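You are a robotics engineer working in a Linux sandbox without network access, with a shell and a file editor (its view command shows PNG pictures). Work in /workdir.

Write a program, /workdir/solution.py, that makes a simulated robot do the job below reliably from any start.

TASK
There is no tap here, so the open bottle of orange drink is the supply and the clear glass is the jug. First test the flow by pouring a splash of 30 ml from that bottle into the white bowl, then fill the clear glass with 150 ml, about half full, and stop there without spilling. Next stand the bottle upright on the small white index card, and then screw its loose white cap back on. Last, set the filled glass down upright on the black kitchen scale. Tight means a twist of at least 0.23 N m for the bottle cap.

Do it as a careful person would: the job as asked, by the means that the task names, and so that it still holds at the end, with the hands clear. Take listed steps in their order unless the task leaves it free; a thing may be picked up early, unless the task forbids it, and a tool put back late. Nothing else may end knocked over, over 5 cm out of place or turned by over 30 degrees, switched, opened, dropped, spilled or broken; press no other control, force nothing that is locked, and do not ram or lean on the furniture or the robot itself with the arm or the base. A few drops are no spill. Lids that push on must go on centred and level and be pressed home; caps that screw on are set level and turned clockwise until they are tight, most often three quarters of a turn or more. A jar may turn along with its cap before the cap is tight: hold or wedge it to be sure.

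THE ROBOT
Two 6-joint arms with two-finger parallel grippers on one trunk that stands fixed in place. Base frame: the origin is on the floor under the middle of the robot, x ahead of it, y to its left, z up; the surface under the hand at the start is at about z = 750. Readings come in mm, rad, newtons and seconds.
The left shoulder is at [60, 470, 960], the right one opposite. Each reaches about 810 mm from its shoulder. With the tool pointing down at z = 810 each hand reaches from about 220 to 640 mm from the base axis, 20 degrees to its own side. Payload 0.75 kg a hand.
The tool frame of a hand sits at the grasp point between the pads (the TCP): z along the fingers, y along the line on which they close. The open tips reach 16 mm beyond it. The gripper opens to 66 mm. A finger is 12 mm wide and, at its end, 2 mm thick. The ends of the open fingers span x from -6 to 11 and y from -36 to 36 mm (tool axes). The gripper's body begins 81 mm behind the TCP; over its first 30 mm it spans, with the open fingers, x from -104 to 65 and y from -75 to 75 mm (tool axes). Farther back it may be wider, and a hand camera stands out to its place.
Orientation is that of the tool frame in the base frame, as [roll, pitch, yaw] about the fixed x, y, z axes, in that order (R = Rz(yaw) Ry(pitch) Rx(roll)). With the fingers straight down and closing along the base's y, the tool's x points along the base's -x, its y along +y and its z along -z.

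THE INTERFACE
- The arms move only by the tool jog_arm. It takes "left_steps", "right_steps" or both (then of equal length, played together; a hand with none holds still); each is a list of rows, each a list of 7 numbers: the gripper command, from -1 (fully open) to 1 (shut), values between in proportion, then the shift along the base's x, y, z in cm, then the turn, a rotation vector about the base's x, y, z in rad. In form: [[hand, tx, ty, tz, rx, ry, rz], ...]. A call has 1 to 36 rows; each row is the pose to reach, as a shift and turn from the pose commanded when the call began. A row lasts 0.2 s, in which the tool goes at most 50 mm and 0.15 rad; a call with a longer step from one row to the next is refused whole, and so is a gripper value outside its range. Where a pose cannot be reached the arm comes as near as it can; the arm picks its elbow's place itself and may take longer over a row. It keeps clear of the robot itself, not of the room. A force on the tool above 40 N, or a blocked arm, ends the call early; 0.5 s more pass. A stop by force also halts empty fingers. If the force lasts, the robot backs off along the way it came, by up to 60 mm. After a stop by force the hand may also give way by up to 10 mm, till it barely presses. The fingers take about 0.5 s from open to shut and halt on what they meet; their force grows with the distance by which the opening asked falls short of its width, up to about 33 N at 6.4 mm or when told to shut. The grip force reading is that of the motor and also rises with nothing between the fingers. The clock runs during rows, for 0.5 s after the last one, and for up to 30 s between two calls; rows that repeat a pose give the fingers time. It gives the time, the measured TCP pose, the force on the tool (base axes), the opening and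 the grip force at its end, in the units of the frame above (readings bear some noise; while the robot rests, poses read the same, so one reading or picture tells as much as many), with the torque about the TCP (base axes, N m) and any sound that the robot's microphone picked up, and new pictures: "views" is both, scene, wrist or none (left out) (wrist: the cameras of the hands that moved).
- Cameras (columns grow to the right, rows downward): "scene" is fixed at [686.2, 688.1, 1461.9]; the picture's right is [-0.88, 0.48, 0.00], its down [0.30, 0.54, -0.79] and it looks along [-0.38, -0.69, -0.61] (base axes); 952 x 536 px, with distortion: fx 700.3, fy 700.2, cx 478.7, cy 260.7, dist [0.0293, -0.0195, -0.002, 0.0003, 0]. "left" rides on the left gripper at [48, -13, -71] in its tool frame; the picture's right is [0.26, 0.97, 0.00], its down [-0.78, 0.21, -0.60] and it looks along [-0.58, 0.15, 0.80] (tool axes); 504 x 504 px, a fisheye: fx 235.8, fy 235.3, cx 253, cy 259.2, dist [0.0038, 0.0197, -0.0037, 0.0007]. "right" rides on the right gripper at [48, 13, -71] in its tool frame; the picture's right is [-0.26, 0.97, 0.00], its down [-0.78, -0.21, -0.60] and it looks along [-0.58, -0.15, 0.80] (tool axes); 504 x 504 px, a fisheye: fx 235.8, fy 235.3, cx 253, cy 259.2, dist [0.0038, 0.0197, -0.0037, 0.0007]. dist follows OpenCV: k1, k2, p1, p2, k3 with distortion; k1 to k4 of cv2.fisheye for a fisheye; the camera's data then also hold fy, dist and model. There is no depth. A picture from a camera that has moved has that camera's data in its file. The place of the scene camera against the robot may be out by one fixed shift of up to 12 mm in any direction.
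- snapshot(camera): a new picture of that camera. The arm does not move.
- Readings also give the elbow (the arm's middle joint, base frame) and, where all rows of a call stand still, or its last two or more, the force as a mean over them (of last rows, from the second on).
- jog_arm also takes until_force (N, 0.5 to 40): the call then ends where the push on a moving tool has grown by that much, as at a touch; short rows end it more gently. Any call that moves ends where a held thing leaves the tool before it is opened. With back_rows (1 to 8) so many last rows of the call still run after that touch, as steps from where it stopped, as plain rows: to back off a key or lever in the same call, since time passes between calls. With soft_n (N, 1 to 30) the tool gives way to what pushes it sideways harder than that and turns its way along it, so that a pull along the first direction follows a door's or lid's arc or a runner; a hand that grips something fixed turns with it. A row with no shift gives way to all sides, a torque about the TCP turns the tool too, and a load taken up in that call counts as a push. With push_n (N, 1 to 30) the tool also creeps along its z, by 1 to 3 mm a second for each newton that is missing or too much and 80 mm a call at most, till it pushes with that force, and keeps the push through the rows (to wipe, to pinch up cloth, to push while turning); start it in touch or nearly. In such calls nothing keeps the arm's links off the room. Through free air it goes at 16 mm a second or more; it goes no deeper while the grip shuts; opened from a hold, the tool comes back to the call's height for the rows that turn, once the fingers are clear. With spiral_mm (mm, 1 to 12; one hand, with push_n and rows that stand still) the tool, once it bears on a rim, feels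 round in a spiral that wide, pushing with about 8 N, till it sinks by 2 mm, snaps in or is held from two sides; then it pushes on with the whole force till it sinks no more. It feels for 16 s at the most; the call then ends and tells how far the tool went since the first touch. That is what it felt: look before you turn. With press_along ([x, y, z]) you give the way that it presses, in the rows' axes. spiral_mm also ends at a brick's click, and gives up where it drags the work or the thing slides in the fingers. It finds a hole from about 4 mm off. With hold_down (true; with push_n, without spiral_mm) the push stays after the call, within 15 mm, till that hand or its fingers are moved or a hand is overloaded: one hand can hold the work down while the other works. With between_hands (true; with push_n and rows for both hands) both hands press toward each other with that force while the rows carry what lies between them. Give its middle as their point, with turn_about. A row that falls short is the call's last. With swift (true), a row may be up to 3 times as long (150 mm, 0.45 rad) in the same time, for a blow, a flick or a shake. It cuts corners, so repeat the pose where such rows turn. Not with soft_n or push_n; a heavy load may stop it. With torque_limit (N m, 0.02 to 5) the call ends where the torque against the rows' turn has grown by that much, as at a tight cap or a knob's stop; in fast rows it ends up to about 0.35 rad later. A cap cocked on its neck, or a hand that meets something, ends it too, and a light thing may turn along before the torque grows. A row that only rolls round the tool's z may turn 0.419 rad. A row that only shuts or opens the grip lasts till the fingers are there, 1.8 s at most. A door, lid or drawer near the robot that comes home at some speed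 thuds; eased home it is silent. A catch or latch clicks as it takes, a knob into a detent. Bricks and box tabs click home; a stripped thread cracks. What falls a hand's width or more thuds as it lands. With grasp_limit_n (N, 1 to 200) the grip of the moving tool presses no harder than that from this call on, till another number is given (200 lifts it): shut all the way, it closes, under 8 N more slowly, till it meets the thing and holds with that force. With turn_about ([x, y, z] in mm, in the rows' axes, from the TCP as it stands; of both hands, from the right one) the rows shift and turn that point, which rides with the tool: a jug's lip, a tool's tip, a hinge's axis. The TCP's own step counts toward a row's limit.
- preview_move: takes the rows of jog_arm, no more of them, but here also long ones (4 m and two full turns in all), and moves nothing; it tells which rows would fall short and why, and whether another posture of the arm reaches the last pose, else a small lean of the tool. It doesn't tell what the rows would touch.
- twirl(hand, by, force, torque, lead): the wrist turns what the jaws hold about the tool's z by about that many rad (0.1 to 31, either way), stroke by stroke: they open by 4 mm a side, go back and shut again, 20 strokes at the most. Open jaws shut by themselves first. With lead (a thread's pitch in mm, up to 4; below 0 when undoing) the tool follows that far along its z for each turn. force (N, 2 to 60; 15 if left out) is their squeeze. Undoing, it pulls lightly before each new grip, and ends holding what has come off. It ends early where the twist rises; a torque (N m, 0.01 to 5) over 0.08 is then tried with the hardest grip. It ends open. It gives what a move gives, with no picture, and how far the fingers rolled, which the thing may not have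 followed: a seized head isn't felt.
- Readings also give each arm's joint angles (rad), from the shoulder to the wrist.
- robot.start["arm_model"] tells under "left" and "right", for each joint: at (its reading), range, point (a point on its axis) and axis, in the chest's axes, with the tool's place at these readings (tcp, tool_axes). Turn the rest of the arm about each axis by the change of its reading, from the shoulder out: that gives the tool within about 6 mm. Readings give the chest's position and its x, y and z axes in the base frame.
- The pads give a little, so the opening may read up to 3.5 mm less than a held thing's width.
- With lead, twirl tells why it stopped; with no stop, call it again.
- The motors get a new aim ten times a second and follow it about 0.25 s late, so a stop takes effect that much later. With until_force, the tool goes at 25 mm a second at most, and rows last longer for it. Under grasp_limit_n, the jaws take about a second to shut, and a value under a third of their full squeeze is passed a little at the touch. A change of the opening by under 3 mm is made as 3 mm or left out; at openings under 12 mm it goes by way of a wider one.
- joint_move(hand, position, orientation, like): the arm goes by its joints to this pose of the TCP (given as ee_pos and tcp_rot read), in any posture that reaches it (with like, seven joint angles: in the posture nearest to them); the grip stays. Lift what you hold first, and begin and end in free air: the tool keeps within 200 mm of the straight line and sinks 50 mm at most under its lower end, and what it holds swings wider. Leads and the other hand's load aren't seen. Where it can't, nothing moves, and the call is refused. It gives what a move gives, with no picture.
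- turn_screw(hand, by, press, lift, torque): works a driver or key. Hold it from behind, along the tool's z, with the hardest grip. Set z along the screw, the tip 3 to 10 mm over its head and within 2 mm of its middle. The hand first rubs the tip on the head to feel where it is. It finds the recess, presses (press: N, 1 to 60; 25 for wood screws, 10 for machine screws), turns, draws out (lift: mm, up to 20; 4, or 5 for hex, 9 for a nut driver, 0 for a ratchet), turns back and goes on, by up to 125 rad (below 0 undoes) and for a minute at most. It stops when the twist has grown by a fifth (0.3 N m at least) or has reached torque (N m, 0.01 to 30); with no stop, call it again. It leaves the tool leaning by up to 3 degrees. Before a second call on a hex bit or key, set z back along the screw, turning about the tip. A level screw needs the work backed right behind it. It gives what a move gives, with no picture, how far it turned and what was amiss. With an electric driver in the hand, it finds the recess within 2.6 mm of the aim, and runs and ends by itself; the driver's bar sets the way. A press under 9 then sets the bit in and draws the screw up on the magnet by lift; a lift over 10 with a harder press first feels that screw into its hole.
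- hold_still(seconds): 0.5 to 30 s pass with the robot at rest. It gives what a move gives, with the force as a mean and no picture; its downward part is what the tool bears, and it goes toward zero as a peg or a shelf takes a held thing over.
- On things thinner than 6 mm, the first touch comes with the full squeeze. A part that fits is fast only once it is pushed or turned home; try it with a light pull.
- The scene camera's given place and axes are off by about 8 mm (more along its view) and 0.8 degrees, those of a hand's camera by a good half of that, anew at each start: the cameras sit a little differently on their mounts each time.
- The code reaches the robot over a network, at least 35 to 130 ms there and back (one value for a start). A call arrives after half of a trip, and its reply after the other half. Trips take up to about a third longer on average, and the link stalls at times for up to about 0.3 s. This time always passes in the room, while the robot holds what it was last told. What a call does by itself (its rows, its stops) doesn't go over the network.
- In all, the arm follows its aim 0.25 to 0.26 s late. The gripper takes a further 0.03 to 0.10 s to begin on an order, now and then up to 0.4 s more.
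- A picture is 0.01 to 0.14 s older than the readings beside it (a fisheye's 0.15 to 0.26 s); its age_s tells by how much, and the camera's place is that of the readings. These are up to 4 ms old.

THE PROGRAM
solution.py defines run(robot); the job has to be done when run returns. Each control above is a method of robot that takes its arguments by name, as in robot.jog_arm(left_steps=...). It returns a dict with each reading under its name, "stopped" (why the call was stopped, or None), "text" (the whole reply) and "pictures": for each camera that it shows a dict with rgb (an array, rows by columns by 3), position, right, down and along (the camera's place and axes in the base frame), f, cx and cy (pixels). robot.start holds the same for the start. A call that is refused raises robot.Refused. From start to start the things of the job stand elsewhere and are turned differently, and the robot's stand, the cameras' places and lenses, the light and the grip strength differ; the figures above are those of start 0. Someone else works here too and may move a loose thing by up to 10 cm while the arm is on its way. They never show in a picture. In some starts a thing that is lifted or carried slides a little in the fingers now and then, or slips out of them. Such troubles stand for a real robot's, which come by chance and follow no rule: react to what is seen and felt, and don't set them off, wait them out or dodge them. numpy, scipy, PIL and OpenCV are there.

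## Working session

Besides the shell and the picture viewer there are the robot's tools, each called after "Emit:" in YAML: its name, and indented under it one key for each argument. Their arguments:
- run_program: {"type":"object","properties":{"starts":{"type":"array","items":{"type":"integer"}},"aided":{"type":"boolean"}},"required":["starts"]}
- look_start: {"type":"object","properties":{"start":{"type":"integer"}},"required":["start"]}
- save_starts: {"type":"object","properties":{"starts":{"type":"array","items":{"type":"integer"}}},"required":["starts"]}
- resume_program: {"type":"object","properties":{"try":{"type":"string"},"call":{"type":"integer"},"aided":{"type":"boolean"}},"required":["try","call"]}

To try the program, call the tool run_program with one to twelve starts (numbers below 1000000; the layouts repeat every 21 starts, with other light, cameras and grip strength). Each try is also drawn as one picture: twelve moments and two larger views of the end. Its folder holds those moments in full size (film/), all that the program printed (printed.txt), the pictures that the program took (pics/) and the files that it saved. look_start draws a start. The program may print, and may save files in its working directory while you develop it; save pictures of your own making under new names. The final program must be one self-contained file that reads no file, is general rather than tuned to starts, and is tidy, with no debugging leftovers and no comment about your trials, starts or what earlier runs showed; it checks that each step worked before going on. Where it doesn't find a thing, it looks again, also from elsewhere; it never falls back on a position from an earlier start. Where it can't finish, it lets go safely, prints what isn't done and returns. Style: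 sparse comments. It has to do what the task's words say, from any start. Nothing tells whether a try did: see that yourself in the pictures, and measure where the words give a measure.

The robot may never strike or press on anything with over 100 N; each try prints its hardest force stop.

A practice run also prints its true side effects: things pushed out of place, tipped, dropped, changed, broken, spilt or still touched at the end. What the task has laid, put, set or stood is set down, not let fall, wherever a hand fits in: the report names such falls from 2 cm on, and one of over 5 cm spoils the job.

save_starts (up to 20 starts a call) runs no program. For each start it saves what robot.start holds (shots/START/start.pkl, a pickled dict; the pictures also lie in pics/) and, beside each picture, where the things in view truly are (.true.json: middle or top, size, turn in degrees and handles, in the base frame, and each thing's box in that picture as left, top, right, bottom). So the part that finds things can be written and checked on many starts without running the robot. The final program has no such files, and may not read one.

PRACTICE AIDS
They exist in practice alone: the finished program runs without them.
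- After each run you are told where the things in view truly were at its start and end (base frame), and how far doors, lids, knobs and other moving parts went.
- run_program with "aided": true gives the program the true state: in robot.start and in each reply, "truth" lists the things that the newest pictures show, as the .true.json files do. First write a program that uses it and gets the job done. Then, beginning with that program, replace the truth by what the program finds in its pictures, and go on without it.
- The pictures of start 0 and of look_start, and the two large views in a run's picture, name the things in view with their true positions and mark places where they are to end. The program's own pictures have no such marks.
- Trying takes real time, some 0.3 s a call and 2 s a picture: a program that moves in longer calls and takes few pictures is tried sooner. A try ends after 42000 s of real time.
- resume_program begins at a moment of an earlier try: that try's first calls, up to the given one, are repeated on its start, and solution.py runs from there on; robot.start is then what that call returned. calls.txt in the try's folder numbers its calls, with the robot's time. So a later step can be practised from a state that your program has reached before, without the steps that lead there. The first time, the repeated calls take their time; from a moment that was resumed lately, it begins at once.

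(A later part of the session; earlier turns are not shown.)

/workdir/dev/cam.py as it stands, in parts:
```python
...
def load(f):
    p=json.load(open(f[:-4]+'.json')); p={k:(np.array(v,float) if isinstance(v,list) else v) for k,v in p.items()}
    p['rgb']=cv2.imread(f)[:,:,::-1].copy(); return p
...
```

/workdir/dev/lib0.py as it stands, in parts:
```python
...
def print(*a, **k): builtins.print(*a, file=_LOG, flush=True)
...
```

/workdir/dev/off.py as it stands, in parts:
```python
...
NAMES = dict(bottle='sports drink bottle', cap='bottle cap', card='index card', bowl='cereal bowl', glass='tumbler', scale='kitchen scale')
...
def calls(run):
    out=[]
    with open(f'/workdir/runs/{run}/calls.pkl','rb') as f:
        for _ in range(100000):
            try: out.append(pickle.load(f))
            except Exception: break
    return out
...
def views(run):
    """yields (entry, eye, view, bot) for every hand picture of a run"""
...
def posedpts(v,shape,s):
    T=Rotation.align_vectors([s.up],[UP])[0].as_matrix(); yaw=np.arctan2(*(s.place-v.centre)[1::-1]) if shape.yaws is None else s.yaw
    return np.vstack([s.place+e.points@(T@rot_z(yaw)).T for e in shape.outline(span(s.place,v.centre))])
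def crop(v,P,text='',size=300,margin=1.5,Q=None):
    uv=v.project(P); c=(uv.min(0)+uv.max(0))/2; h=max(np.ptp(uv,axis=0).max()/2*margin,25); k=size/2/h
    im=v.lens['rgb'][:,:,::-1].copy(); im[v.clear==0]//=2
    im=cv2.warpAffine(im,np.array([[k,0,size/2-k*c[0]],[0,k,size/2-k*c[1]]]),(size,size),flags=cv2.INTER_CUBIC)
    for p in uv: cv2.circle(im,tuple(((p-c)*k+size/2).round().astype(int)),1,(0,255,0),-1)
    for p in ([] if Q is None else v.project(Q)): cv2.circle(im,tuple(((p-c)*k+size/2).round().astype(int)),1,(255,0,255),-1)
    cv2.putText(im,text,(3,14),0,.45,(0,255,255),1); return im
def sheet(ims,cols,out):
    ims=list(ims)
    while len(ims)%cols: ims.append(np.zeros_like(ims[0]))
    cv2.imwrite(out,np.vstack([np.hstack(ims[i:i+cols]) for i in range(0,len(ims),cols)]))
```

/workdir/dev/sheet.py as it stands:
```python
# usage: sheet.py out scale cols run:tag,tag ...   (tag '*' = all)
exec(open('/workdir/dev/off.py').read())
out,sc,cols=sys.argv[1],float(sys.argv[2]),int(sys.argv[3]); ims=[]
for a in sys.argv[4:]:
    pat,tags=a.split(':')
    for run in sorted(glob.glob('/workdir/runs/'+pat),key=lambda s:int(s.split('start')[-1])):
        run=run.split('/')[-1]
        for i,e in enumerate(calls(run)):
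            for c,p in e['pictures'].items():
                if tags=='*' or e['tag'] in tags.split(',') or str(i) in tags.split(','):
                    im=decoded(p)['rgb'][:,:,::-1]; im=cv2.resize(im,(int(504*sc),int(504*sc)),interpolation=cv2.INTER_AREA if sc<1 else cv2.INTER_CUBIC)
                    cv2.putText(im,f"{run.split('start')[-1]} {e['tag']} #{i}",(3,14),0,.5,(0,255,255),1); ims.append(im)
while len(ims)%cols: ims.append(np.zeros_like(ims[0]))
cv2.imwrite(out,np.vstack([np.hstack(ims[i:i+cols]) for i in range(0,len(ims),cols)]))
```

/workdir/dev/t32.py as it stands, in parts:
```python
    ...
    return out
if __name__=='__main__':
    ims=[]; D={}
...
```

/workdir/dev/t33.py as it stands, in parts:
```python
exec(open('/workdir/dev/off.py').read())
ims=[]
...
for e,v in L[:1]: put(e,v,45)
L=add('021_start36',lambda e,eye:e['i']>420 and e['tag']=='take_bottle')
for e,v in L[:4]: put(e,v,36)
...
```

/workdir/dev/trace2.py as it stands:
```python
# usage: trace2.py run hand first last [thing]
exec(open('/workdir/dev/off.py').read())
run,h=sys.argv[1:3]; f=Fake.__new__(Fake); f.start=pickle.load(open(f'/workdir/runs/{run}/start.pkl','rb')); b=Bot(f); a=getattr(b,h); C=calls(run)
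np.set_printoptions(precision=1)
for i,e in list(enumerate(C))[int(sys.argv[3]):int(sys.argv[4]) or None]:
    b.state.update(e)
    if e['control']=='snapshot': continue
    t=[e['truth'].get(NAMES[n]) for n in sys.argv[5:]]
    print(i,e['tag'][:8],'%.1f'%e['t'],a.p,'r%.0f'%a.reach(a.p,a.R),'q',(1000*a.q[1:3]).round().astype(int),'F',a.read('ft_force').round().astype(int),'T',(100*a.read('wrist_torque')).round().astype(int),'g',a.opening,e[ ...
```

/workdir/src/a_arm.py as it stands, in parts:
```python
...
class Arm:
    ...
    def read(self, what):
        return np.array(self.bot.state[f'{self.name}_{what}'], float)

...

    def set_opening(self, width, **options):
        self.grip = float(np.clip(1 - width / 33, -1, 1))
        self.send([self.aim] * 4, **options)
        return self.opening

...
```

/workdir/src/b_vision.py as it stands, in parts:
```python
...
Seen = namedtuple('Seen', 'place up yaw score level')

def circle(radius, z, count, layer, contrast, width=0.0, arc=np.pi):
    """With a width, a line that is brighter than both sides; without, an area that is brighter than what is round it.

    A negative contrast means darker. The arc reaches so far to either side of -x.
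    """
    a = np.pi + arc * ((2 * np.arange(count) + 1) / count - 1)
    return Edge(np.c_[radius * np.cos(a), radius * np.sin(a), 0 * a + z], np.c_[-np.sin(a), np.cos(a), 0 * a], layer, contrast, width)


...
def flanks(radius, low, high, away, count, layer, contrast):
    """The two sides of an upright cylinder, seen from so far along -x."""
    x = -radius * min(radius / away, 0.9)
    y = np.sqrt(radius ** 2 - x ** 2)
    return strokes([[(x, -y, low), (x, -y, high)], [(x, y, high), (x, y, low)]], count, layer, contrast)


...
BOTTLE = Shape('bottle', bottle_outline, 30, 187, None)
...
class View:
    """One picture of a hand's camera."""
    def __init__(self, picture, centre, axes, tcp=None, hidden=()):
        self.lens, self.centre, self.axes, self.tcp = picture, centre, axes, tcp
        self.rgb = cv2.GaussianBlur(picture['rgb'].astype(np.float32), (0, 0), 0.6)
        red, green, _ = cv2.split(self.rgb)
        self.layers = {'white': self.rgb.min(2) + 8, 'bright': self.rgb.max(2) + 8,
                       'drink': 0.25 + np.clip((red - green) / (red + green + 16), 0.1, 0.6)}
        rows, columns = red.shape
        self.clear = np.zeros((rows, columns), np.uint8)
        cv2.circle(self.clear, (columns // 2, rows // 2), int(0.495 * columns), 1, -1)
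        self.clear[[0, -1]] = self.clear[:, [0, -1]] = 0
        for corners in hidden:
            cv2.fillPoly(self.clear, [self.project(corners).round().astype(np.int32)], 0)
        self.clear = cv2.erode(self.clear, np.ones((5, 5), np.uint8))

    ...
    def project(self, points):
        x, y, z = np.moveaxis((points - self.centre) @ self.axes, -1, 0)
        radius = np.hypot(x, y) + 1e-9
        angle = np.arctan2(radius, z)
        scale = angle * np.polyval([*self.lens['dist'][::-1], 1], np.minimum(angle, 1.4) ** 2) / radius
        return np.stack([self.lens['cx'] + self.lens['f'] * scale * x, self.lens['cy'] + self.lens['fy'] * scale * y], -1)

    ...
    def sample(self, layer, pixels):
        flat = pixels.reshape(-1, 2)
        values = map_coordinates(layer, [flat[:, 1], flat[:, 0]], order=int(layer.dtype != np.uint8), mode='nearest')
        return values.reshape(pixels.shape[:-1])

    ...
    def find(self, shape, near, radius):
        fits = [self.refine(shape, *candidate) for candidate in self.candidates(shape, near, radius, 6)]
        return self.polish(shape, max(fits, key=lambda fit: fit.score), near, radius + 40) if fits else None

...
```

View /workdir/view/f1.png

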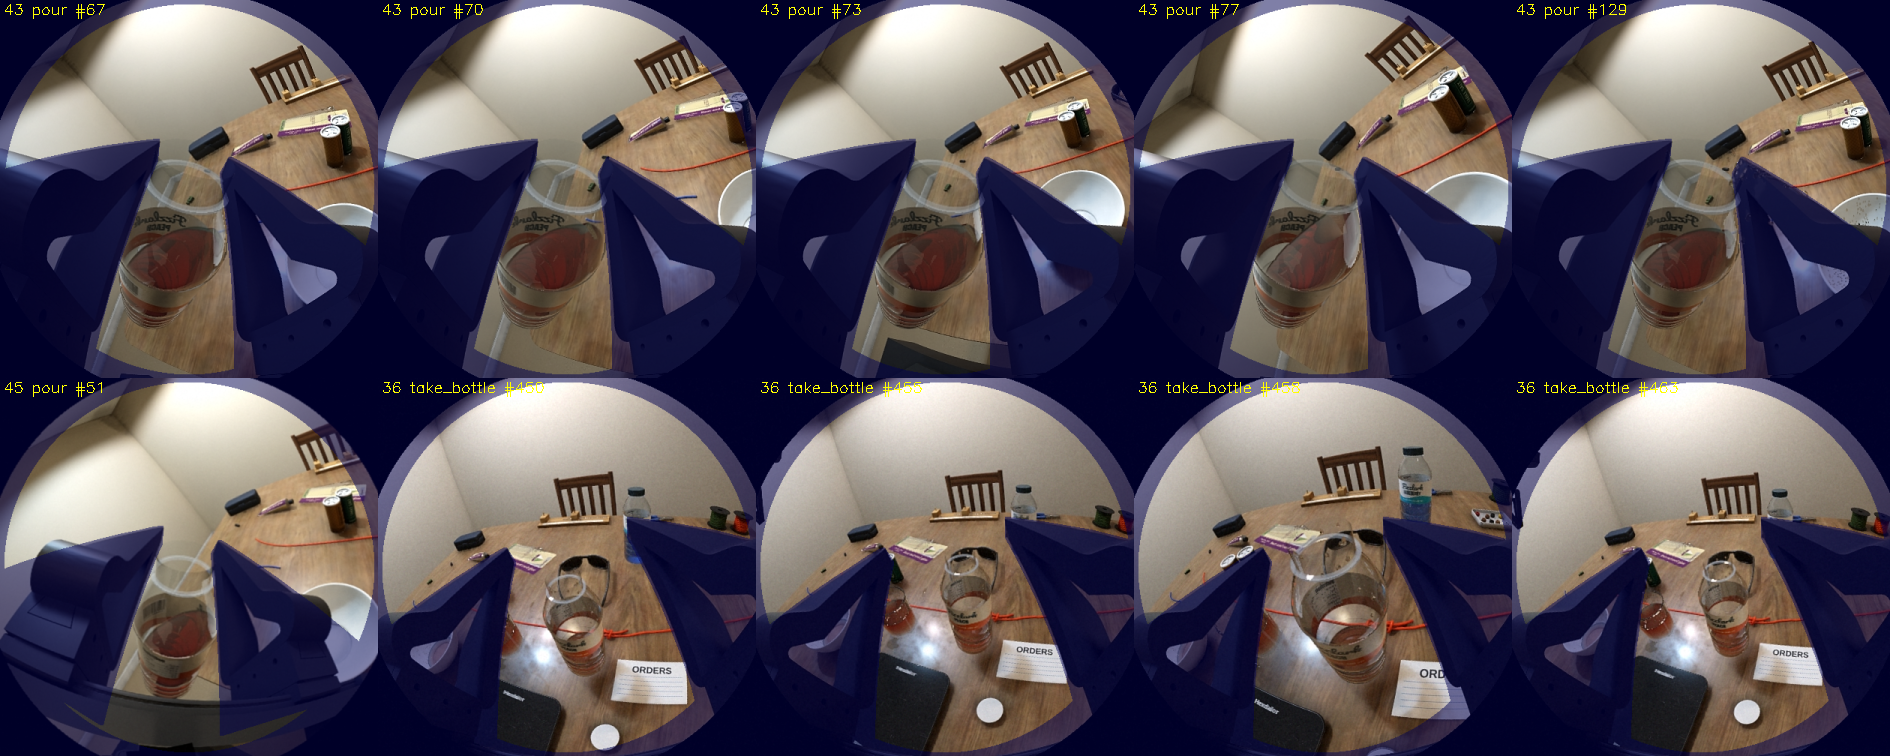

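```bash
cd /workdir
for s in 25 41 56 49 32; do echo "== $s"; sed -n '/STOOD/,$p' runs/021_start$s/log.txt | grep -v "File\|\^\|^    \|held\|find\|^$" | sed 's/  */ /g; s/set_opening/so/; s/stopped in row//' | cut -c1-150 > tmp/c$s.txt; wc -l tmp/c$s.txt; done; head -34 tmp/c25.txt; tail -7 tmp/c25.txt; echo == 41; cat tmp/c41.txt; python3 -c "
import pickle
print(sorted(round(pickle.load(open(f'shots/{n}/start.pkl','rb'))['pictures']['left']['f']) for n in range(40)))"
```

```text
== 25
38 tmp/c25.txt
== 41
11 tmp/c41.txt
== 56
35 tmp/c56.txt
== 49
23 tmp/c49.txt
== 32
10 tmp/c32.txt
STOOD bottle[533,-187,854]y-15t0 card[545,-216,751]y93t0 spot [-5.7 27.7 0. ] miss [ -6.3 1.3 103. ] L 809.69 to_left [-15.8 -20.1 0. ]
so[0] 500.2 r [ 430.3 -140.3 773.4] F [-2, -2, 6] Tz 0.09 g 39.6 bottle[533,-187,854]y-15t0 cap[430,-140,758]y-91t0
stretch[] 545.4 l [ 493.9 -189. 903.8] F [-4, 4, 8] Tz 0.08 g 66.0 bottle[530,-194,856]y-15t4 cap[446,-433,1091]y-126t20
so[0] 547.2 l [ 494.4 -188.8 903.8] F [-11, 8, 15] Tz 0.08 g 58.4 bottle[529,-194,856]y-15t4 cap[446,-433,1091]y-126t20
 ring z 938.7 cap z 978.62 true [ 0. -4. 38.5]
lower[954, 3] True 561.5 r [ 529.4 -196. 980.7] F [-4, -3, -3] Tz -0.01 g 39.6 bottle[529,-194,856]y-15t4 cap[530,-197,966]y-125t2
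 off_neck [-1.2 -2.3 0. ] true [ -1. 3. -32.5] cap[530,-197,966]y-125t2
lower[955, 3] True 576.0 r [ 525.3 -199. 969.7] F [-5, -2, -3] Tz -0.02 g 39.6 bottle[530,-198,855]y-16t2 cap[527,-200,956]y-125t2
so[58] 577.7 r [ 525.7 -198.1 970.5] F [11, 8, 2] Tz -0.04 g 57.6 bottle[530,-198,855]y-16t2 cap[526,-200,956]y-125t2
so[0] 588.7 r [ 528. -201.8 971.5] F [13, 5, 11] Tz 0.05 g 40.0 bottle[530,-198,855]y-16t2 cap[527,-200,956]y-125t2
stroke 1.41 Tv 0.16 596.3 r [ 522.3 -198.8 968.9] F [-14, -12, 0] Tz 0.15 g 39.7 bottle[530,-201,855]y-16t3 cap[525,-200,955]y154t3 card[545,-216,752]
so[58] 598.4 r [ 522.3 -198.8 968.9] F [1, 0, 0] Tz -0.02 g 57.8 bottle[530,-201,855]y-16t3 cap[525,-200,955]y154t3
so[0] 608.4 r [ 525.7 -201.7 972. ] F [-10, -2, 0] Tz 0.04 g 40.1 bottle[529,-201,855]y-16t3 cap[524,-201,955]y154t3
stroke 1.42 Tv 0.05 617.4 r [ 522.9 -199. 969.2] F [-4, -4, 5] Tz 0.28 g 40.1 bottle[530,-201,855]y-15t3 cap[525,-199,954]y71t3 card[545,-216,752]y93t
so[58] 619.9 r [ 523. -199.2 969.2] F [1, 1, 0] Tz -0.06 g 58.1 bottle[530,-202,855]y-15t3 cap[524,-200,954]y71t3
so[0] 628.7 r [ 525.5 -202.8 969.6] F [3, 2, 8] Tz -0.0 g 40.1 bottle[529,-202,855]y-16t3 cap[524,-201,954]y70t3
stroke 1.41 Tv 0.25 637.5 r [ 522.1 -199. 967.5] F [-6, -6, 1] Tz 0.17 g 40.1 bottle[530,-202,856]y-16t3 cap[526,-199,953]y-12t4 card[545,-217,751]y93
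so[58] 640.0 r [ 521.9 -198.8 967.5] F [3, 1, 0] Tz 0.01 g 58.2 bottle[530,-203,856]y-16t4 cap[525,-200,953]y-12t4
so[0] 649.0 r [ 525.8 -201.3 968.3] F [12, 5, 11] Tz -0.08 g 40.1 bottle[530,-203,856]y-16t4 cap[524,-200,953]y-12t4
stroke 0.84 Tv -0.04 654.1 r [ 536.3 -218.8 964.4] F [-6, -2, -2] Tz 0.04 g 39.7 bottle[537,-218,854]y-40t0 cap[537,-218,951]y-59t0 card[545,-217,751]
so[58] 655.7 r [ 536.3 -219.8 964.1] F [-2, -1, -1] Tz -0.08 g 57.8 bottle[537,-218,854]y-40t0 cap[537,-219,952]y-59t0
so[66] 659.6 l [ 497.3 -186.8 901.3] F [-1, 0, 2] Tz -0.11 g 65.8 bottle[535,-219,854]y-37t0 cap[535,-219,952]y-56t0
so[0] 666.1 l [ 493.2 -189.1 898.3] F [-10, 6, 11] Tz -0.05 g 0.0 bottle[536,-219,854]y-38t0 cap[537,-219,952]y-58t0
so[66] 667.9 l [ 493.7 -189.1 899.4] F [-10, 6, 11] Tz 0.04 g 66.0 bottle[530,-221,854]y-23t0 cap[530,-221,952]y-42t0
so[0] 675.4 r [ 525.7 -199.2 970.5] F [-14, -6, -2] Tz 0.0 g 0.0 bottle[504,-246,854]y-69t4 cap[497,-246,951]y-88t4
so[58] 677.0 r [ 525.9 -198.7 969.6] F [8, 4, 5] Tz 0.0 g 57.8 bottle[504,-246,854]y-69t4 cap[497,-246,951]y-88t4
so[0] 683.0 r [ 526. -202.4 968.1] F [0, 1, 4] Tz 0.0 g 0.0 bottle[504,-245,854]y-69t4 cap[497,-246,951]y-88t4
so[58] 684.9 r [ 525.6 -202.6 967.4] F [0, 0, 4] Tz 0.05 g 58.3 bottle[504,-245,854]y-69t4 cap[497,-246,951]y-88t4
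so[0] 690.7 r [ 524.4 -200.2 966.6] F [6, 1, 7] Tz 0.01 g 0.0 bottle[504,-245,854]y-69t4 cap[497,-246,951]y-88t4
so[58] 693.3 r [ 524.2 -199.9 966.7] F [-5, -1, -2] Tz 0.01 g 58.0 bottle[504,-245,854]y-69t4 cap[497,-246,951]y-88t4
so[0] 699.1 r [ 524.5 -200.7 966.3] F [3, 2, 5] Tz 0.03 g 0.0 bottle[504,-245,854]y-69t4 cap[497,-246,951]y-88t4
so[58] 701.4 r [ 524.9 -200.5 967. ] F [-4, -1, -2] Tz 0.0 g 58.1 bottle[504,-245,854]y-69t4 cap[497,-246,951]y-88t4
so[0] 706.8 r [ 524.7 -200.7 967.4] F [6, 1, 6] Tz -0.0 g 0.0 bottle[504,-245,854]y-69t4 cap[497,-246,951]y-88t4
so[58] 708.6 r [ 524.7 -200.7 967.4] F [-1, -1, 4] Tz -0.03 g 58.3 bottle[504,-245,854]y-69t4 cap[497,-246,951]y-88t4
so[58] 701.4 r [ 524.9 -200.5 967. ] F [-4, -1, -2] Tz 0.0 g 58.1 bottle[504,-245,854]y-69t4 cap[497,-246,951]y-88t4
so[0] 706.8 r [ 524.7 -200.7 967.4] F [6, 1, 6] Tz -0.0 g 0.0 bottle[504,-245,854]y-69t4 cap[497,-246,951]y-88t4
so[58] 708.6 r [ 524.7 -200.7 967.4] F [-1, -1, 4] Tz -0.03 g 58.3 bottle[504,-245,854]y-69t4 cap[497,-246,951]y-88t4
so[0] 714.4 r [ 524.3 -199.8 963.6] F [4, 1, 4] Tz -0.02 g 0.0 bottle[504,-245,854]y-69t4 cap[497,-246,951]y-88t4
Traceback (most recent call last):
<run_path>.Trouble: the cap did not get tight
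real minutes 145.83
== 41
STOOD bottle[449,-239,854]y-17t0 card[473,-246,751]y152t0 spot [-10.6 9.6 0. ] miss [-13.4 -2.6 103. ] L 808.66 to_left [ 1.8 29.8 0. ]
so[0] 511.3 r [ 382.8 -143. 770.3] F [-10, -9, 4] Tz -0.09 g 40.0 bottle[449,-239,854]y-17t0 cap[380,-139,758]y-90t0
stretch[] 557.3 l [ 460.1 -210.5 920.7] F [1, -4, -4] Tz -0.05 g 66.0 bottle[449,-239,854]y-17t0 cap[451,-432,1100]y-98t4
stretch[] 559.2 l [ 456.3 -212.1 912.5] F [1, -1, 3] Tz -0.11 g 66.0 bottle[449,-239,854]y-17t0 cap[451,-432,1100]y-98t4
stretch[] 563.0 l [ 454.4 -212.6 915. ] F [8, -8, 0] Tz -0.09 g 66.0 bottle[449,-239,854]y-17t0 cap[451,-432,1100]y-98t4
so[0] 565.0 l [ 455.8 -211.6 915. ] F [-6, 6, 3] Tz 0.11 g 56.4 bottle[449,-239,854]y-16t0 cap[451,-432,1101]y-98t4
STOP 575.1 seat_cap  3 (right hand): the force on the tool passed its limit at 40 N (the readings are from after the
STOP 578.6 seat_cap  3 (right hand): the force on the tool passed its limit at 40 N (the readings are from after the
n.py", line 1460, in g
<run_path>.Trouble: the right arm was stopped:  3 (right hand): the force on the tool passed its limit at 40 N (the readings are from after the stop);
real minutes 148.16
[236, 236, 236, 236, 236, 236, 236, 236, 236, 236, 236, 236, 236, 236, 236, 236, 236, 236, 236, 236, 236, 236, 236, 236, 236, 236, 236, 236, 236, 236, 236, 236, 236, 236, 236, 236, 236, 236, 236, 236]
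```

```bash
cd /workdir; for s in 56 49 32; do echo == $s; cut -c1-140 tmp/c$s.txt | grep -v "so\[58\]" | head -26; done; python3 dev/trace2.py 021_start41 right 566 0 bottle cap | cut -c1-200; python3 dev/sheet.py view/f2.png 0.9 4 '021_start41:seat_cap'
```

```text
== 56
STOOD bottle[472,-192,854]y-105t0 card[476,-197,751]y-62t0 spot [0. 0. 0.] miss [ -4. 5. 103.] L 779.68 to_left [32.2 -4. 0. ]
so[0] 453.5 r [381.1 -87.3 770.5] F [1, -1, 0] Tz 0.03 g 40.0 bottle[472,-192,854]y-105t0 cap[382,-92,758]y-90t0
stretch[] 489.4 l [ 491.4 -171.8 929.5] F [-14, 18, 9] Tz -0.12 g 66.0 bottle[472,-192,854]y-105t0 cap[449,-428,1100]y-107t6
so[0] 491.4 l [ 491.7 -171.6 930. ] F [-3, 6, 6] Tz 0.13 g 54.6 bottle[474,-191,855]y-105t1 cap[449,-428,1101]y-107t6
 ring z 942.97 cap z 982.78 true [ 2. 1. 43.5]
lower[958, 3] True 511.9 r [ 479.2 -187.2 976.6] F [6, 5, 1] Tz 0.01 g 40.0 bottle[475,-190,855]y-104t2 cap[478,-189,964]y-100t3
 off_neck [-0.2 -0.5 0. ] true [ -3. -1. -31.5] cap[478,-189,964]y-100t3
lower[950, 3] True 520.7 r [ 479.2 -188.5 976.8] F [9, 6, 4] Tz 0.03 g 40.0 bottle[475,-190,855]y-104t2 cap[478,-190,964]y-100t3
 off_neck [0.6 0.2 0. ] true [ -3. 0. -31.5] cap[478,-190,964]y-100t3
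lower[950, 3] True 530.7 r [ 478.4 -188.9 977.7] F [4, 4, 0] Tz 0.02 g 40.0 bottle[475,-191,855]y-104t1 cap[478,-191,965]y-100t2
 off_neck [1.1 1.2 0. ] true [ -3. 0. -32.5] cap[478,-191,965]y-100t2
lower[952, 3] True 542.5 r [ 477.8 -187. 968.5] F [-6, -4, -5] Tz 0.01 g 40.0 bottle[474,-189,855]y-104t2 cap[478,-189,956]y-99t2
so[0] 555.7 r [ 477.3 -190.5 962. ] F [-17, -10, 1] Tz -0.05 g 40.0 bottle[474,-189,855]y-103t2 cap[478,-190,956]y-99t2
stroke 1.37 Tv 0.13 562.5 r [ 479.3 -186.6 966. ] F [-10, -8, 6] Tz -0.17 g 39.9 bottle[475,-189,855]y-103t2 cap[478,-189,955]y-178t2 card[4
so[0] 573.4 r [ 478.3 -191.4 960.9] F [-3, -2, 6] Tz 0.03 g 40.0 bottle[475,-189,855]y-103t2 cap[478,-189,955]y-178t2
stroke 1.38 Tv 0.08 581.4 r [ 479.1 -186.3 965.6] F [-12, -8, 5] Tz -0.14 g 39.9 bottle[475,-188,855]y-103t2 cap[479,-188,954]y102t3 card[47
so[0] 592.9 r [ 478.5 -186. 960.4] F [-2, -3, 6] Tz 0.01 g 39.8 bottle[475,-188,855]y-103t2 cap[479,-188,954]y102t2
stroke 1.39 Tv 0.16 601.6 r [ 481.2 -185.3 963.9] F [-10, -9, 4] Tz -0.16 g 39.7 bottle[475,-189,855]y-103t2 cap[478,-189,953]y22t2 card[476
so[0] 612.3 r [ 479. -190.1 961.2] F [8, 4, 11] Tz 0.04 g 39.7 bottle[475,-188,855]y-103t2 cap[479,-189,953]y22t2
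stroke 1.35 Tv 0.75 622.6 r [ 480. -186. 964.2] F [-14, -10, 18] Tz -0.67 g 40.0 bottle[480,-183,856]y-139t3 cap[479,-188,953]y-45t3 card[47
so[66] 627.1 l [ 495.7 -169.7 935.1] F [-4, 5, 5] Tz 0.12 g 65.8 bottle[481,-178,854]y-139t0 cap[481,-178,952]y-45t0
so[0] 631.8 l [ 489.2 -173.3 931.6] F [10, -8, 3] Tz 0.01 g 51.8 bottle[470,-185,855]y-139t1 cap[468,-186,952]y-45t1
so[0] 639.7 r [ 468.5 -188. 959.8] F [2, 0, -1] Tz 0.05 g 40.0 bottle[470,-184,855]y-139t1 cap[468,-185,952]y-45t1
stroke 1.34 Tv 0.91 647.5 r [ 468.8 -184.3 953.9] F [-12, -12, 12] Tz -0.78 g 39.2 bottle[469,-186,854]y-148t0 cap[469,-186,952]y-54t0 card[
so[66] 652.0 l [ 486.9 -174.7 928.3] F [4, -1, 5] Tz 0.13 g 65.9 bottle[469,-186,854]y-148t0 cap[469,-186,952]y-54t0
so[0] 656.7 l [ 492.4 -171. 927.9] F [1, -1, 3] Tz 0.03 g 54.4 bottle[471,-185,854]y-148t1 cap[472,-184,952]y-54t1
== 49
STOOD bottle[529,-132,854]y20t0 card[532,-135,751]y3t0 spot [0. 0. 0.] miss [ -3. 3. 103.] L 762.99 to_left [ 9.9 -25.2 0. ]
so[0] 462.3 r [421.7 -27.1 772.1] F [-6, -7, 6] Tz 0.07 g 39.9 bottle[529,-132,854]y20t0 cap[430,-38,758]y-90t0
stretch[] 492.5 l [ 521.9 -126.2 917.9] F [-5, 5, 6] Tz -0.01 g 65.7 bottle[529,-132,854]y20t0 cap[451,-426,1092]y-112t33
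so[0] 494.5 l [ 522.8 -126. 919.3] F [-4, 3, 5] Tz 0.08 g 54.6 bottle[529,-132,854]y20t0 cap[451,-426,1092]y-112t33
 ring z 937.99 cap z 979.67 true [ 5. 0. 39.5]
lower[954, 3] True 515.7 r [ 531.3 -123.7 981.4] F [-4, -5, -4] Tz -0.01 g 39.7 bottle[529,-131,854]y20t0 cap[538,-130,967]y-110t9
 off_neck [-6.2 -1.5 0. ] true [ -9. -1. -35.5] cap[538,-130,967]y-110t9
lower[955, 3] True 526.8 r [ 524.6 -127.6 980.2] F [6, 7, 1] Tz 0.07 g 39.7 bottle[529,-131,854]y21t0 cap[531,-134,966]y-113t8
 off_neck [1.4 2. 0. ] true [ -2. 3. -35.5] cap[531,-134,967]y-113t8
lower[953, 3] True 537.5 r [ 523.9 -122.6 971.3] F [4, 2, -2] Tz -0.03 g 39.7 bottle[530,-130,854]y22t0 cap[531,-130,957]y-112t7
so[0] 550.4 r [ 529.7 -127.5 967. ] F [4, 1, 4] Tz -0.11 g 0.0 bottle[530,-131,854]y22t0 cap[530,-130,955]y-110t0
so[0] 567.9 r [ 523.3 -128.1 955.6] F [-6, -3, 2] Tz 0.08 g 40.1 bottle[531,-130,855]y22t1 cap[532,-129,955]y-110t1
stroke 1.28 Tv 0.36 577.7 r [ 527. -121. 967.8] F [-10, -11, 12] Tz -0.21 g 39.9 bottle[531,-130,854]y23t1 cap[531,-129,954]y178t1 card[533,
so[0] 588.0 r [ 523.7 -128. 957.3] F [-6, -1, 5] Tz -0.03 g 40.1 bottle[532,-130,855]y23t1 cap[533,-128,955]y179t1
stroke 1.27 Tv 0.39 597.8 r [ 528. -120.1 970.3] F [-12, -12, 12] Tz -0.25 g 39.9 bottle[532,-130,855]y23t1 cap[533,-128,954]y108t1 card[533
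so[0] 608.2 r [ 524.1 -127.7 955. ] F [-6, -2, 5] Tz 0.01 g 39.9 bottle[532,-130,855]y24t1 cap[533,-128,954]y108t1
t.call('jog_arm', **{f'{self.name}_steps': steps}, **options)
<run_path>.Watchdog
real minutes 150.0
== 32
STOOD bottle[547,-165,854]y168t0 card[553,-183,751]y-96t0 spot [-1.1 19.4 0. ] miss [ -4.9 -1.4 103. ] L 800.31 to_left [-5. 19.7 0. ]
so[0] 473.4 r [428.5 -97. 773.1] F [-6, -10, 6] Tz 0.06 g 39.9 bottle[547,-165,854]y168t0 cap[429,-88,758]y-90t0
stretch[] 517.9 l [ 548.9 -149.2 921.8] F [-4, 1, 1] Tz -0.08 g 65.5 bottle[547,-165,854]y168t0 cap[449,-432,1084]y-115t26
so[0] 520.0 l [ 549.9 -148.5 922.5] F [8, -7, 0] Tz -0.03 g 51.9 bottle[550,-163,854]y168t0 cap[449,-432,1084]y-115t26
 ring z 935.74 cap z 969.96 true [ 4. -1. 34.5]
lower[948, 3] True 538.5 r [ 553.4 -166.5 978.4] F [10, 8, 4] Tz -0.08 g 39.9 bottle[550,-163,854]y168t0 cap[558,-162,964]y-119t0
 off_neck [-4.8 -1.1 0. ] true [ -8. -1. -32.5] cap[558,-162,964]y-119t0
t.call('jog_arm', **{f'{self.name}_steps': steps}, **options)
<run_path>.Watchdog
real minutes 150.0
566 seat_cap 571.2 [ 470.8 -256.7  976. ] r507 q [ 361 1356] F [-3 -1 15] T [ 41 -17   1] g 39.6 32.0  [449, -239, 854] y-16 t0 [471, -254, 964] y-97 t1
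567 seat_cap 572.3 [ 470.5 -257.3  976. ] r507 q [ 361 1356] F [ 1  0 20] T [ 72 -29 -15] g 39.6 31.6  [448, -239, 854] y-16 t0 [470, -254, 964] y-97 t1
568 seat_cap 573.6 [ 469.9 -257.   976. ] r507 q [ 361 1356] F [-4 -3 23] T [ 87 -48 -17] g 39.6 31.6  [448, -239, 854] y-15 t0 [470, -254, 964] y-97 t1
570 seat_cap 575.1 [ 469.2 -257.6  975.4] r507 q [ 361 1358] F [-7 -3 -3] T [ 27 -35  -5] g 39.6 32.1 stopped in row 3 (right hand): the force on the tool passed  [449, -239, 854] y-15 t0 [469, -255, 
571 seat_cap 575.9 [ 469.2 -257.6  975.4] r507 q [ 361 1358] F [-6 -2 10] T [ 37 -44  -7] g 39.6 31.3  [449, -239, 854] y-15 t0 [469, -255, 963] y-97 t2
572 seat_cap 577.5 [ 469.4 -258.   975.4] r507 q [ 361 1358] F [ 4  0 34] T [44 36 -1] g 39.6 32.4  [449, -239, 854] y-15 t0 [469, -255, 963] y-97 t2
573 seat_cap 578.6 [ 469.2 -257.6  974.5] r507 q [ 363 1358] F [-7 -4 -5] T [ 29 -33   1] g 39.6 32.3 stopped in row 3 (right hand): the force on the tool passed  [449, -239, 854] y-14 t0 [469, -255, 
```

View /workdir/view/f2.png

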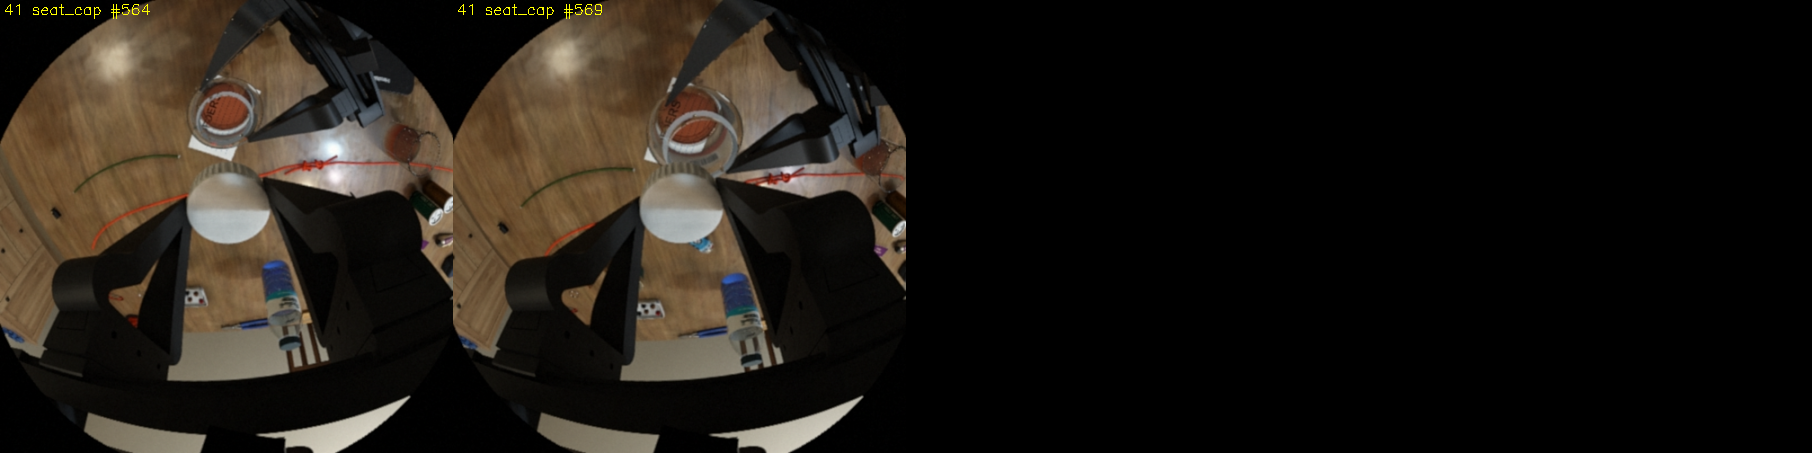

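```bash
cd /workdir
cat > dev/t34.py <<'EOF'
exec(open('/workdir/dev/off.py').read())
D=[]
for s in (25,32,36,41,49,56):
    run=f'021_start{s}'; C=calls(run); first=max(i for i,e in enumerate(C) if e['tag']=='WEIGH2')
    for e,eye,v,b in views(run):
        if e['i']>first+15 and e['tag'] in('take_bottle','pour','stand_bottle','hold_bottle','seat_cap','survey'):
            t=e['truth'][NAMES['bottle']]; T=np.array(t['centre'],float)+[0,0,85]; uv=v.project(T)
            if T[2]<945 and v.sample(v.clear,uv[None])[0] and np.linalg.norm(T-v.centre)<420: D.append((s,e['i'],e['tag'],eye.arm.name,eye.arm.opening,T,v.__dict__))
pickle.dump(D,open('/workdir/tmp/half.pkl','wb')); print(len(D))
EOF
python3 dev/t34.py; cat > dev/t35.py <<'EOF'
exec(open('/workdir/dev/off.py').read())
D=pickle.load(open('/workdir/tmp/half.pkl','rb')); ims=[]; out=[]
for s,i,tag,h,g,T,d in D:
    if g<30 or (g<38 and tag=='take_bottle'): continue
    v=View.__new__(View); v.__dict__=d; f=v.find(BOTTLE,T+[8,-8,0],45)
    if f is None: out.append(f'{s}#{i} none'); continue
    e=f.level-T; out.append(f'{s}#{i}{h[0]}:{f.score:.2f}({e[0]:.0f},{e[1]:.0f},{e[2]:.0f})')
    if (s,i) in ((36,455),(36,458),(41,564),(36,463)) or (f.score<0.6 and len(ims)<12): ims.append(crop(v,posedpts(v,BOTTLE,f),f'{s} #{i} {tag} {f.score:.2f}',400,1.35))
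print(' '.join(out)); sheet(ims[:10],5,'/workdir/view/f3.png')
EOF
python3 dev/t35.py
```

```text
114
25#389l:0.71(-14,-22,7) 25#396r:0.70(4,11,-9) 25#404r:0.67(0,-9,0) 25#406r:0.68(8,-3,-9) 25#408r:0.72(3,-3,-2) 25#412r:0.71(3,11,-8) 25#414r:0.68(-2,10,-4) 25#417r:0.65(-0,-3,-3) 25#419r:0.59(9,-3,-10) 25#421r:0.74(2,-4,-2) 25#426r:0.68(2,10,-9) 25#428r:0.67(-3,9,-4) 25#431r:0.63(-0,-6,-1) 25#433r:0.66(7,-3,-7) 25#435r:0.70(2,-3,-2) 25#456r:0.75(4,-5,-12) 25#480l:0.81(-18,-22,-2) 25#483l:0.82(-19,-23,0) 25#489l:0.53(-7,-33,-2) 25#492r:0.60(-8,-2,-5) 25#496r:0.40(-2,-4,-8) 25#498r:0.48(-6,-5,-2) 25#505r:0.44(-4,-5,-1) 32#398l:0.76(7,8,-2) 32#404r:0.71(10,7,-12) 32#408r:0.57(48,37,-5) 32#412r:0.73(10,-15,-2) 32#414r:0.53(43,-2,-7) 32#416r:0.76(10,-12,-2) 32#436r:0.77(8,-18,-1) 32#454l:0.77(11,6,1) 32#457l:0.79(11,5,2) 32#463l:0.71(11,2,2) 32#466r:0.64(2,-4,-12) 32#471r:0.50(1,-5,-5) 32#476r:0.45(3,-3,-4) 32#482r:0.38(36,53,-18) 36#436l:0.56(52,-14,-14) 36#440l:0.78(7,-4,-5) 36#442r:0.77(6,3,-4) 36#450r:0.70(2,-8,-5) 36#455r:0.66(5,-10,-2) 36#458r:0.65(5,-9,0) 36#463r:0.65(3,-10,-1) 36#467r:0.56(31,7,-10) 36#471r:0.77(12,6,-7) 36#474r:0.67(-1,-7,6) 36#479r:0.54(12,-3,11) 36#483r:0.77(9,3,-4) 36#486r:0.63(32,-1,1) 36#490r:0.51(-13,-24,-8) 36#494r:0.77(11,3,-6) 41#432l:0.75(14,24,-7) 41#438r:0.74(4,-8,-10) 41#442r:0.51(-41,-39,16) 41#446r:0.74(11,-8,6) 41#448r:0.53(40,-0,3) 41#450r:0.74(12,-5,8) 41#471r:0.69(11,-4,4) 41#475r:0.67(10,-8,6) 41#479r:0.68(10,-9,3) 41#481r:0.66(31,2,-4) 41#486r:0.71(9,-9,5) 41#488r:0.62(37,3,-6) 41#493r:0.71(9,-9,5) 41#495r:0.60(36,3,-5) 41#500r:0.74(10,-4,3) 41#502r:0.61(35,3,-7) 41#505r:0.78(9,-5,8) 41#525r:0.56(69,12,-14) 41#544l:0.76(23,20,-1) 41#549l:0.81(23,18,2) 41#555l:0.71(17,12,2) 41#557l:0.67(19,9,0) 41#561l:0.70(17,12,2) 41#564r:0.61(11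,-16,-15) 41#569r:0.71(-3,-1,0) 49#385l:0.76(1,-2,1) 49#389l:0.78(5,-7,-8) 49#391r:0.78(5,10,-13) 49#395r:0.60(-19,30,8) 49#399r:0.72(-10,25,13) 49#404r:0.76(-12,25,9) 49#409r:0.72(-9,24,15) 49#411r:0.58(28,36,7) 49#415r:0.44(29,38,3) 49#435r:0.72(-6,32,14) 49#454l:0.71(2,1,-2) 49#456l:0.74(1,-2,1) 49#459l:0.69(1,-2,-1) 49#462r:0.64(8,7,-0) 49#465r:0.68(3,10,1) 49#469r:0.73(3,9,1) 49#474r:0.72(4,8,2) 49#481r:0.64(4,8,2) 49#492r:0.52(16,-51,-5) 56#364l:0.79(21,23,4) 56#370r:0.67(13,3,-13) 56#374r:0.81(-23,32,8) 56#383r:0.74(-16,30,7) 56#385r:0.71(-12,31,8) 56#411r:0.67(-10,35,5) 56#440l:0.79(28,13,9) 56#445l:0.79(26,12,11) 56#451r:0.63(-1,-2,-5) 56#455r:0.32(10,-16,-2) 56#460r:0.52(1,2,1) 56#469r:0.30(12,-20,-10) 56#478r:0.50(0,3,4) 56#488r:0.50(1,4,2)
```

View /workdir/view/f3.png

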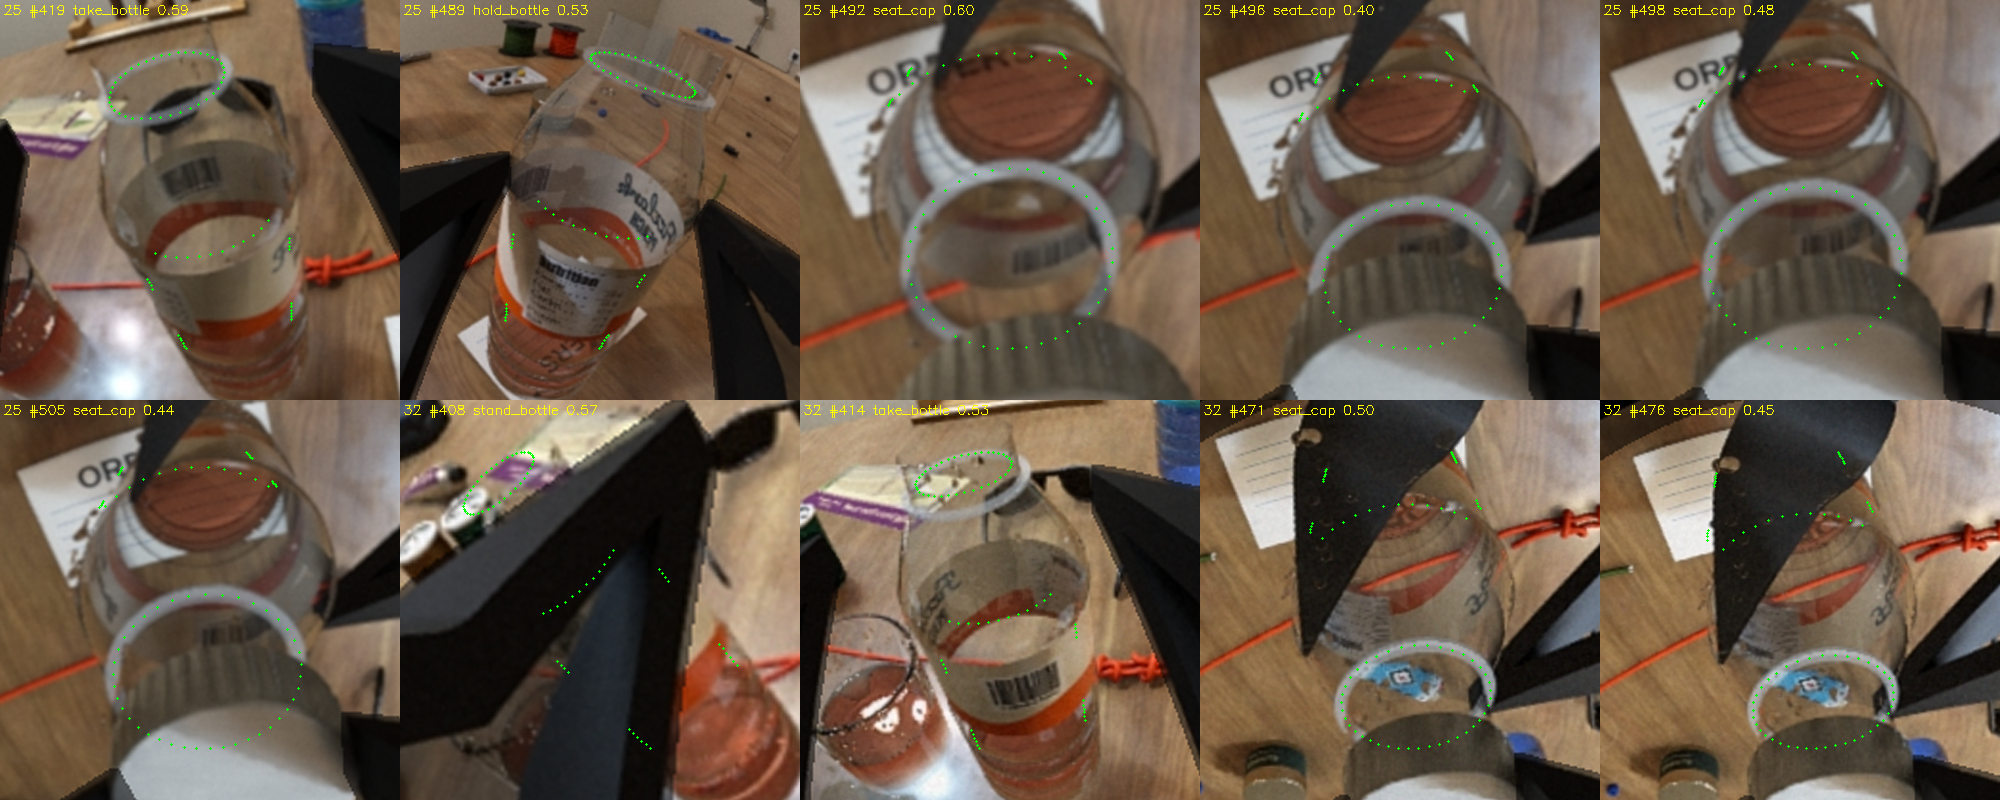

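```bash
cd /workdir; cp -r src old/src_021; cat > dev/t36.py <<'EOF'
exec(open('/workdir/dev/off.py').read())
D=[]
for run in ['021_start%d'%s for s in (1,25,32,36,41,43,45,49,54,56)]+[r.split('/')[-1] for r in sorted(glob.glob('/workdir/runs/020_*'))]:
    C=calls(run); W=[i for i,e in enumerate(C) if e['tag']=='WEIGH2']; s=run[1:3]+'_'+run.split('start')[-1]
    for e,eye,v,b in views(run):
        if (not W or e['i']<W[0]) and e['tag'] in('take_bottle','hold_bottle','seat_cap','survey'):
            t=e['truth'][NAMES['bottle']]; T=np.array(t['centre'],float)+[0,0,85]; uv=v.project(T)
            if T[2]<945 and v.sample(v.clear,uv[None])[0] and np.linalg.norm(T-v.centre)<420 and eye.arm.opening>38:
                D.append((s,e['i'],e['tag'],eye.arm.name,eye.arm.opening,T,{k:v.__dict__[k] for k in('lens','centre','axes','tcp','clear')}))
pickle.dump(D,open('/workdir/tmp/full.pkl','wb')); print(len(D))
EOF
python3 dev/t36.py
python3 - <<'EOF'
import re
p='/workdir/src/b_vision.py'; s=open(p).read()
s=s.replace('''def circle(radius, z, count, layer, contrast, width=0.0, arc=np.pi):''','''def circle(radius, z, count, layer, contrast, width=0.0, arc=np.pi, middle=np.pi):''')
s=s.replace("The arc reaches so far to either side of -x.","The arc reaches so far to either side of its middle.")
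s=s.replace("a = np.pi + arc * ((2","a = middle + arc * ((2")
s=s.replace("red, green, _ = cv2.split(self.rgb)","red, green, blue = cv2.split(self.rgb)")
s=s.replace("'bright': self.rgb.max(2) + 8,\n","'bright': self.rgb.max(2) + 8, 'pale': (blue + 8) / (red + 8),\n")
open(p,'w').write(s)
EOF
cat > dev/t37.py <<'EOF'
exec(open('/workdir/dev/off.py').read())
from multiprocessing import Pool
def load(name):
    out=[]
    for s,i,tag,h,g,T,d in pickle.load(open(f'/workdir/tmp/{name}.pkl','rb')):
        if g<38 or (g<45 and tag=='seat_cap' and d['centre'][2]<1075) or tag=='stand_bottle': continue
        v=View(d['lens'],d['centre'],d['axes'],d['tcp']); v.clear=d['clear']; out.append((s,i,tag,h,T,v))
    return out
def outline(away,z=-49.5,r=35):
    return [circle(19.4,0,40,'white',0.08,4.0),circle(r,z,10,'pale',-0.12,arc=0.8),circle(r,z,12,'pale',0.12,arc=1.0,middle=0),
            flanks(35,-78,-54,away,4,'pale',0.1),flanks(35,-99,-87,away,4,'drink',0.12),flanks(35,-175,-150,away,5,'drink',0.12)]
NEW=BOTTLE._replace(outline=outline)
def one(k):
    s,i,tag,h,T,v=D[k]; f=v.find(SHAPE,T+[8,-8,0],45); return f and tuple(f)
if __name__=='__main__':
    D=load(sys.argv[1]); SHAPE=NEW
    with Pool(2) as P: F=[f and Seen(*f) for f in P.map(one,range(len(D)))]
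    pickle.dump([f and tuple(f) for f in F],open(f'/workdir/tmp/{sys.argv[1]}_fit.pkl','wb'))
    print(' '.join(f'{s}#{i}{h[0]}:{f.score:.2f}({e[0]:.0f},{e[1]:.0f},{e[2]:.0f})' for (s,i,tag,h,T,v),f in zip(D,F) if f for e in [f.level-T]))
    order=np.argsort([f.score if f else 0 for f in F])
    sheet([crop(D[k][5],posedpts(D[k][5],NEW,F[k]),f'{D[k][0]} #{D[k][1]} {F[k].score:.2f}',310,1.3) for k in list(order[:9])+list(order[-3:]) if F[k]],6,'/workdir/view/f3.png')
EOF
time python3 dev/t37.py half
```

```text
112
25#389l:0.72(-14,-23,8) 25#396r:0.57(2,10,-7) 25#404r:0.56(-2,-2,0) 25#406r:0.56(10,-3,-10) 25#408r:0.63(3,-5,-3) 25#412r:0.57(3,11,-7) 25#414r:0.57(-1,10,-5) 25#417r:0.59(2,-8,-9) 25#419r:0.53(9,-3,-10) 25#421r:0.67(2,-4,-2) 25#426r:0.56(1,10,-8) 25#428r:0.55(-4,8,-3) 25#431r:0.57(1,-9,-9) 25#433r:0.52(9,-2,-10) 25#435r:0.43(28,-11,-15) 25#480l:0.81(-17,-23,-1) 25#483l:0.80(-18,-24,1) 25#489l:0.46(11,-20,-6) 32#398l:0.69(8,10,-1) 32#404r:0.54(7,4,-10) 32#412r:0.60(10,-18,-4) 32#414r:0.56(11,-16,0) 32#416r:0.65(12,-12,-3) 32#454l:0.77(12,5,0) 32#457l:0.79(12,5,2) 32#463l:0.76(9,4,4) 36#436l:0.70(6,8,3) 36#440l:0.75(7,-5,-7) 36#442r:0.60(5,2,-4) 36#450r:0.62(2,-5,-4) 36#455r:0.55(3,-11,-0) 36#458r:0.53(5,-9,0) 36#463r:0.53(4,-7,-10) 36#467r:0.48(36,4,-7) 36#471r:0.61(10,5,-5) 36#474r:0.58(4,-4,-9) 36#479r:0.48(13,-3,11) 36#483r:0.60(7,1,-3) 36#486r:0.54(5,-4,-13) 36#490r:0.53(3,-9,3) 36#494r:0.62(10,3,-6) 41#432l:0.68(14,24,-7) 41#438r:0.61(3,-10,-8) 41#446r:0.61(10,-9,7) 41#448r:0.50(12,-7,8) 41#450r:0.58(13,-5,7) 41#479r:0.60(11,-9,-4) 41#481r:0.60(17,-4,3) 41#486r:0.65(8,-9,4) 41#488r:0.64(13,-6,6) 41#493r:0.70(8,-9,5) 41#495r:0.65(13,-6,6) 41#500r:0.70(9,-9,5) 41#502r:0.60(11,-6,8) 41#505r:0.64(10,-5,8) 41#544l:0.78(24,18,-1) 41#549l:0.83(24,17,1) 41#555l:0.74(17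,12,2) 41#557l:0.75(17,11,2) 41#561l:0.74(17,12,2) 41#564r:0.45(13,-18,-17) 49#385l:0.76(1,-2,2) 49#389l:0.75(5,-9,-11) 49#391r:0.61(5,11,-13) 49#399r:0.54(-9,26,12) 49#404r:0.60(-7,21,9) 49#409r:0.56(-9,24,13) 49#411r:0.48(3,29,5) 49#415r:0.56(-10,23,14) 49#454l:0.70(-2,-2,-6) 49#456l:0.73(2,-3,-0) 49#459l:0.67(1,-3,-2) 56#364l:0.76(22,23,4) 56#370r:0.51(14,5,-14) 56#383r:0.61(-16,32,5) 56#385r:0.56(-12,31,8) 56#440l:0.83(29,11,8) 56#445l:0.82(26,11,10) 56#451r:0.60(4,5,-6)
real	0m22.530s
user	0m37.116s
sys	0m3.289s
```

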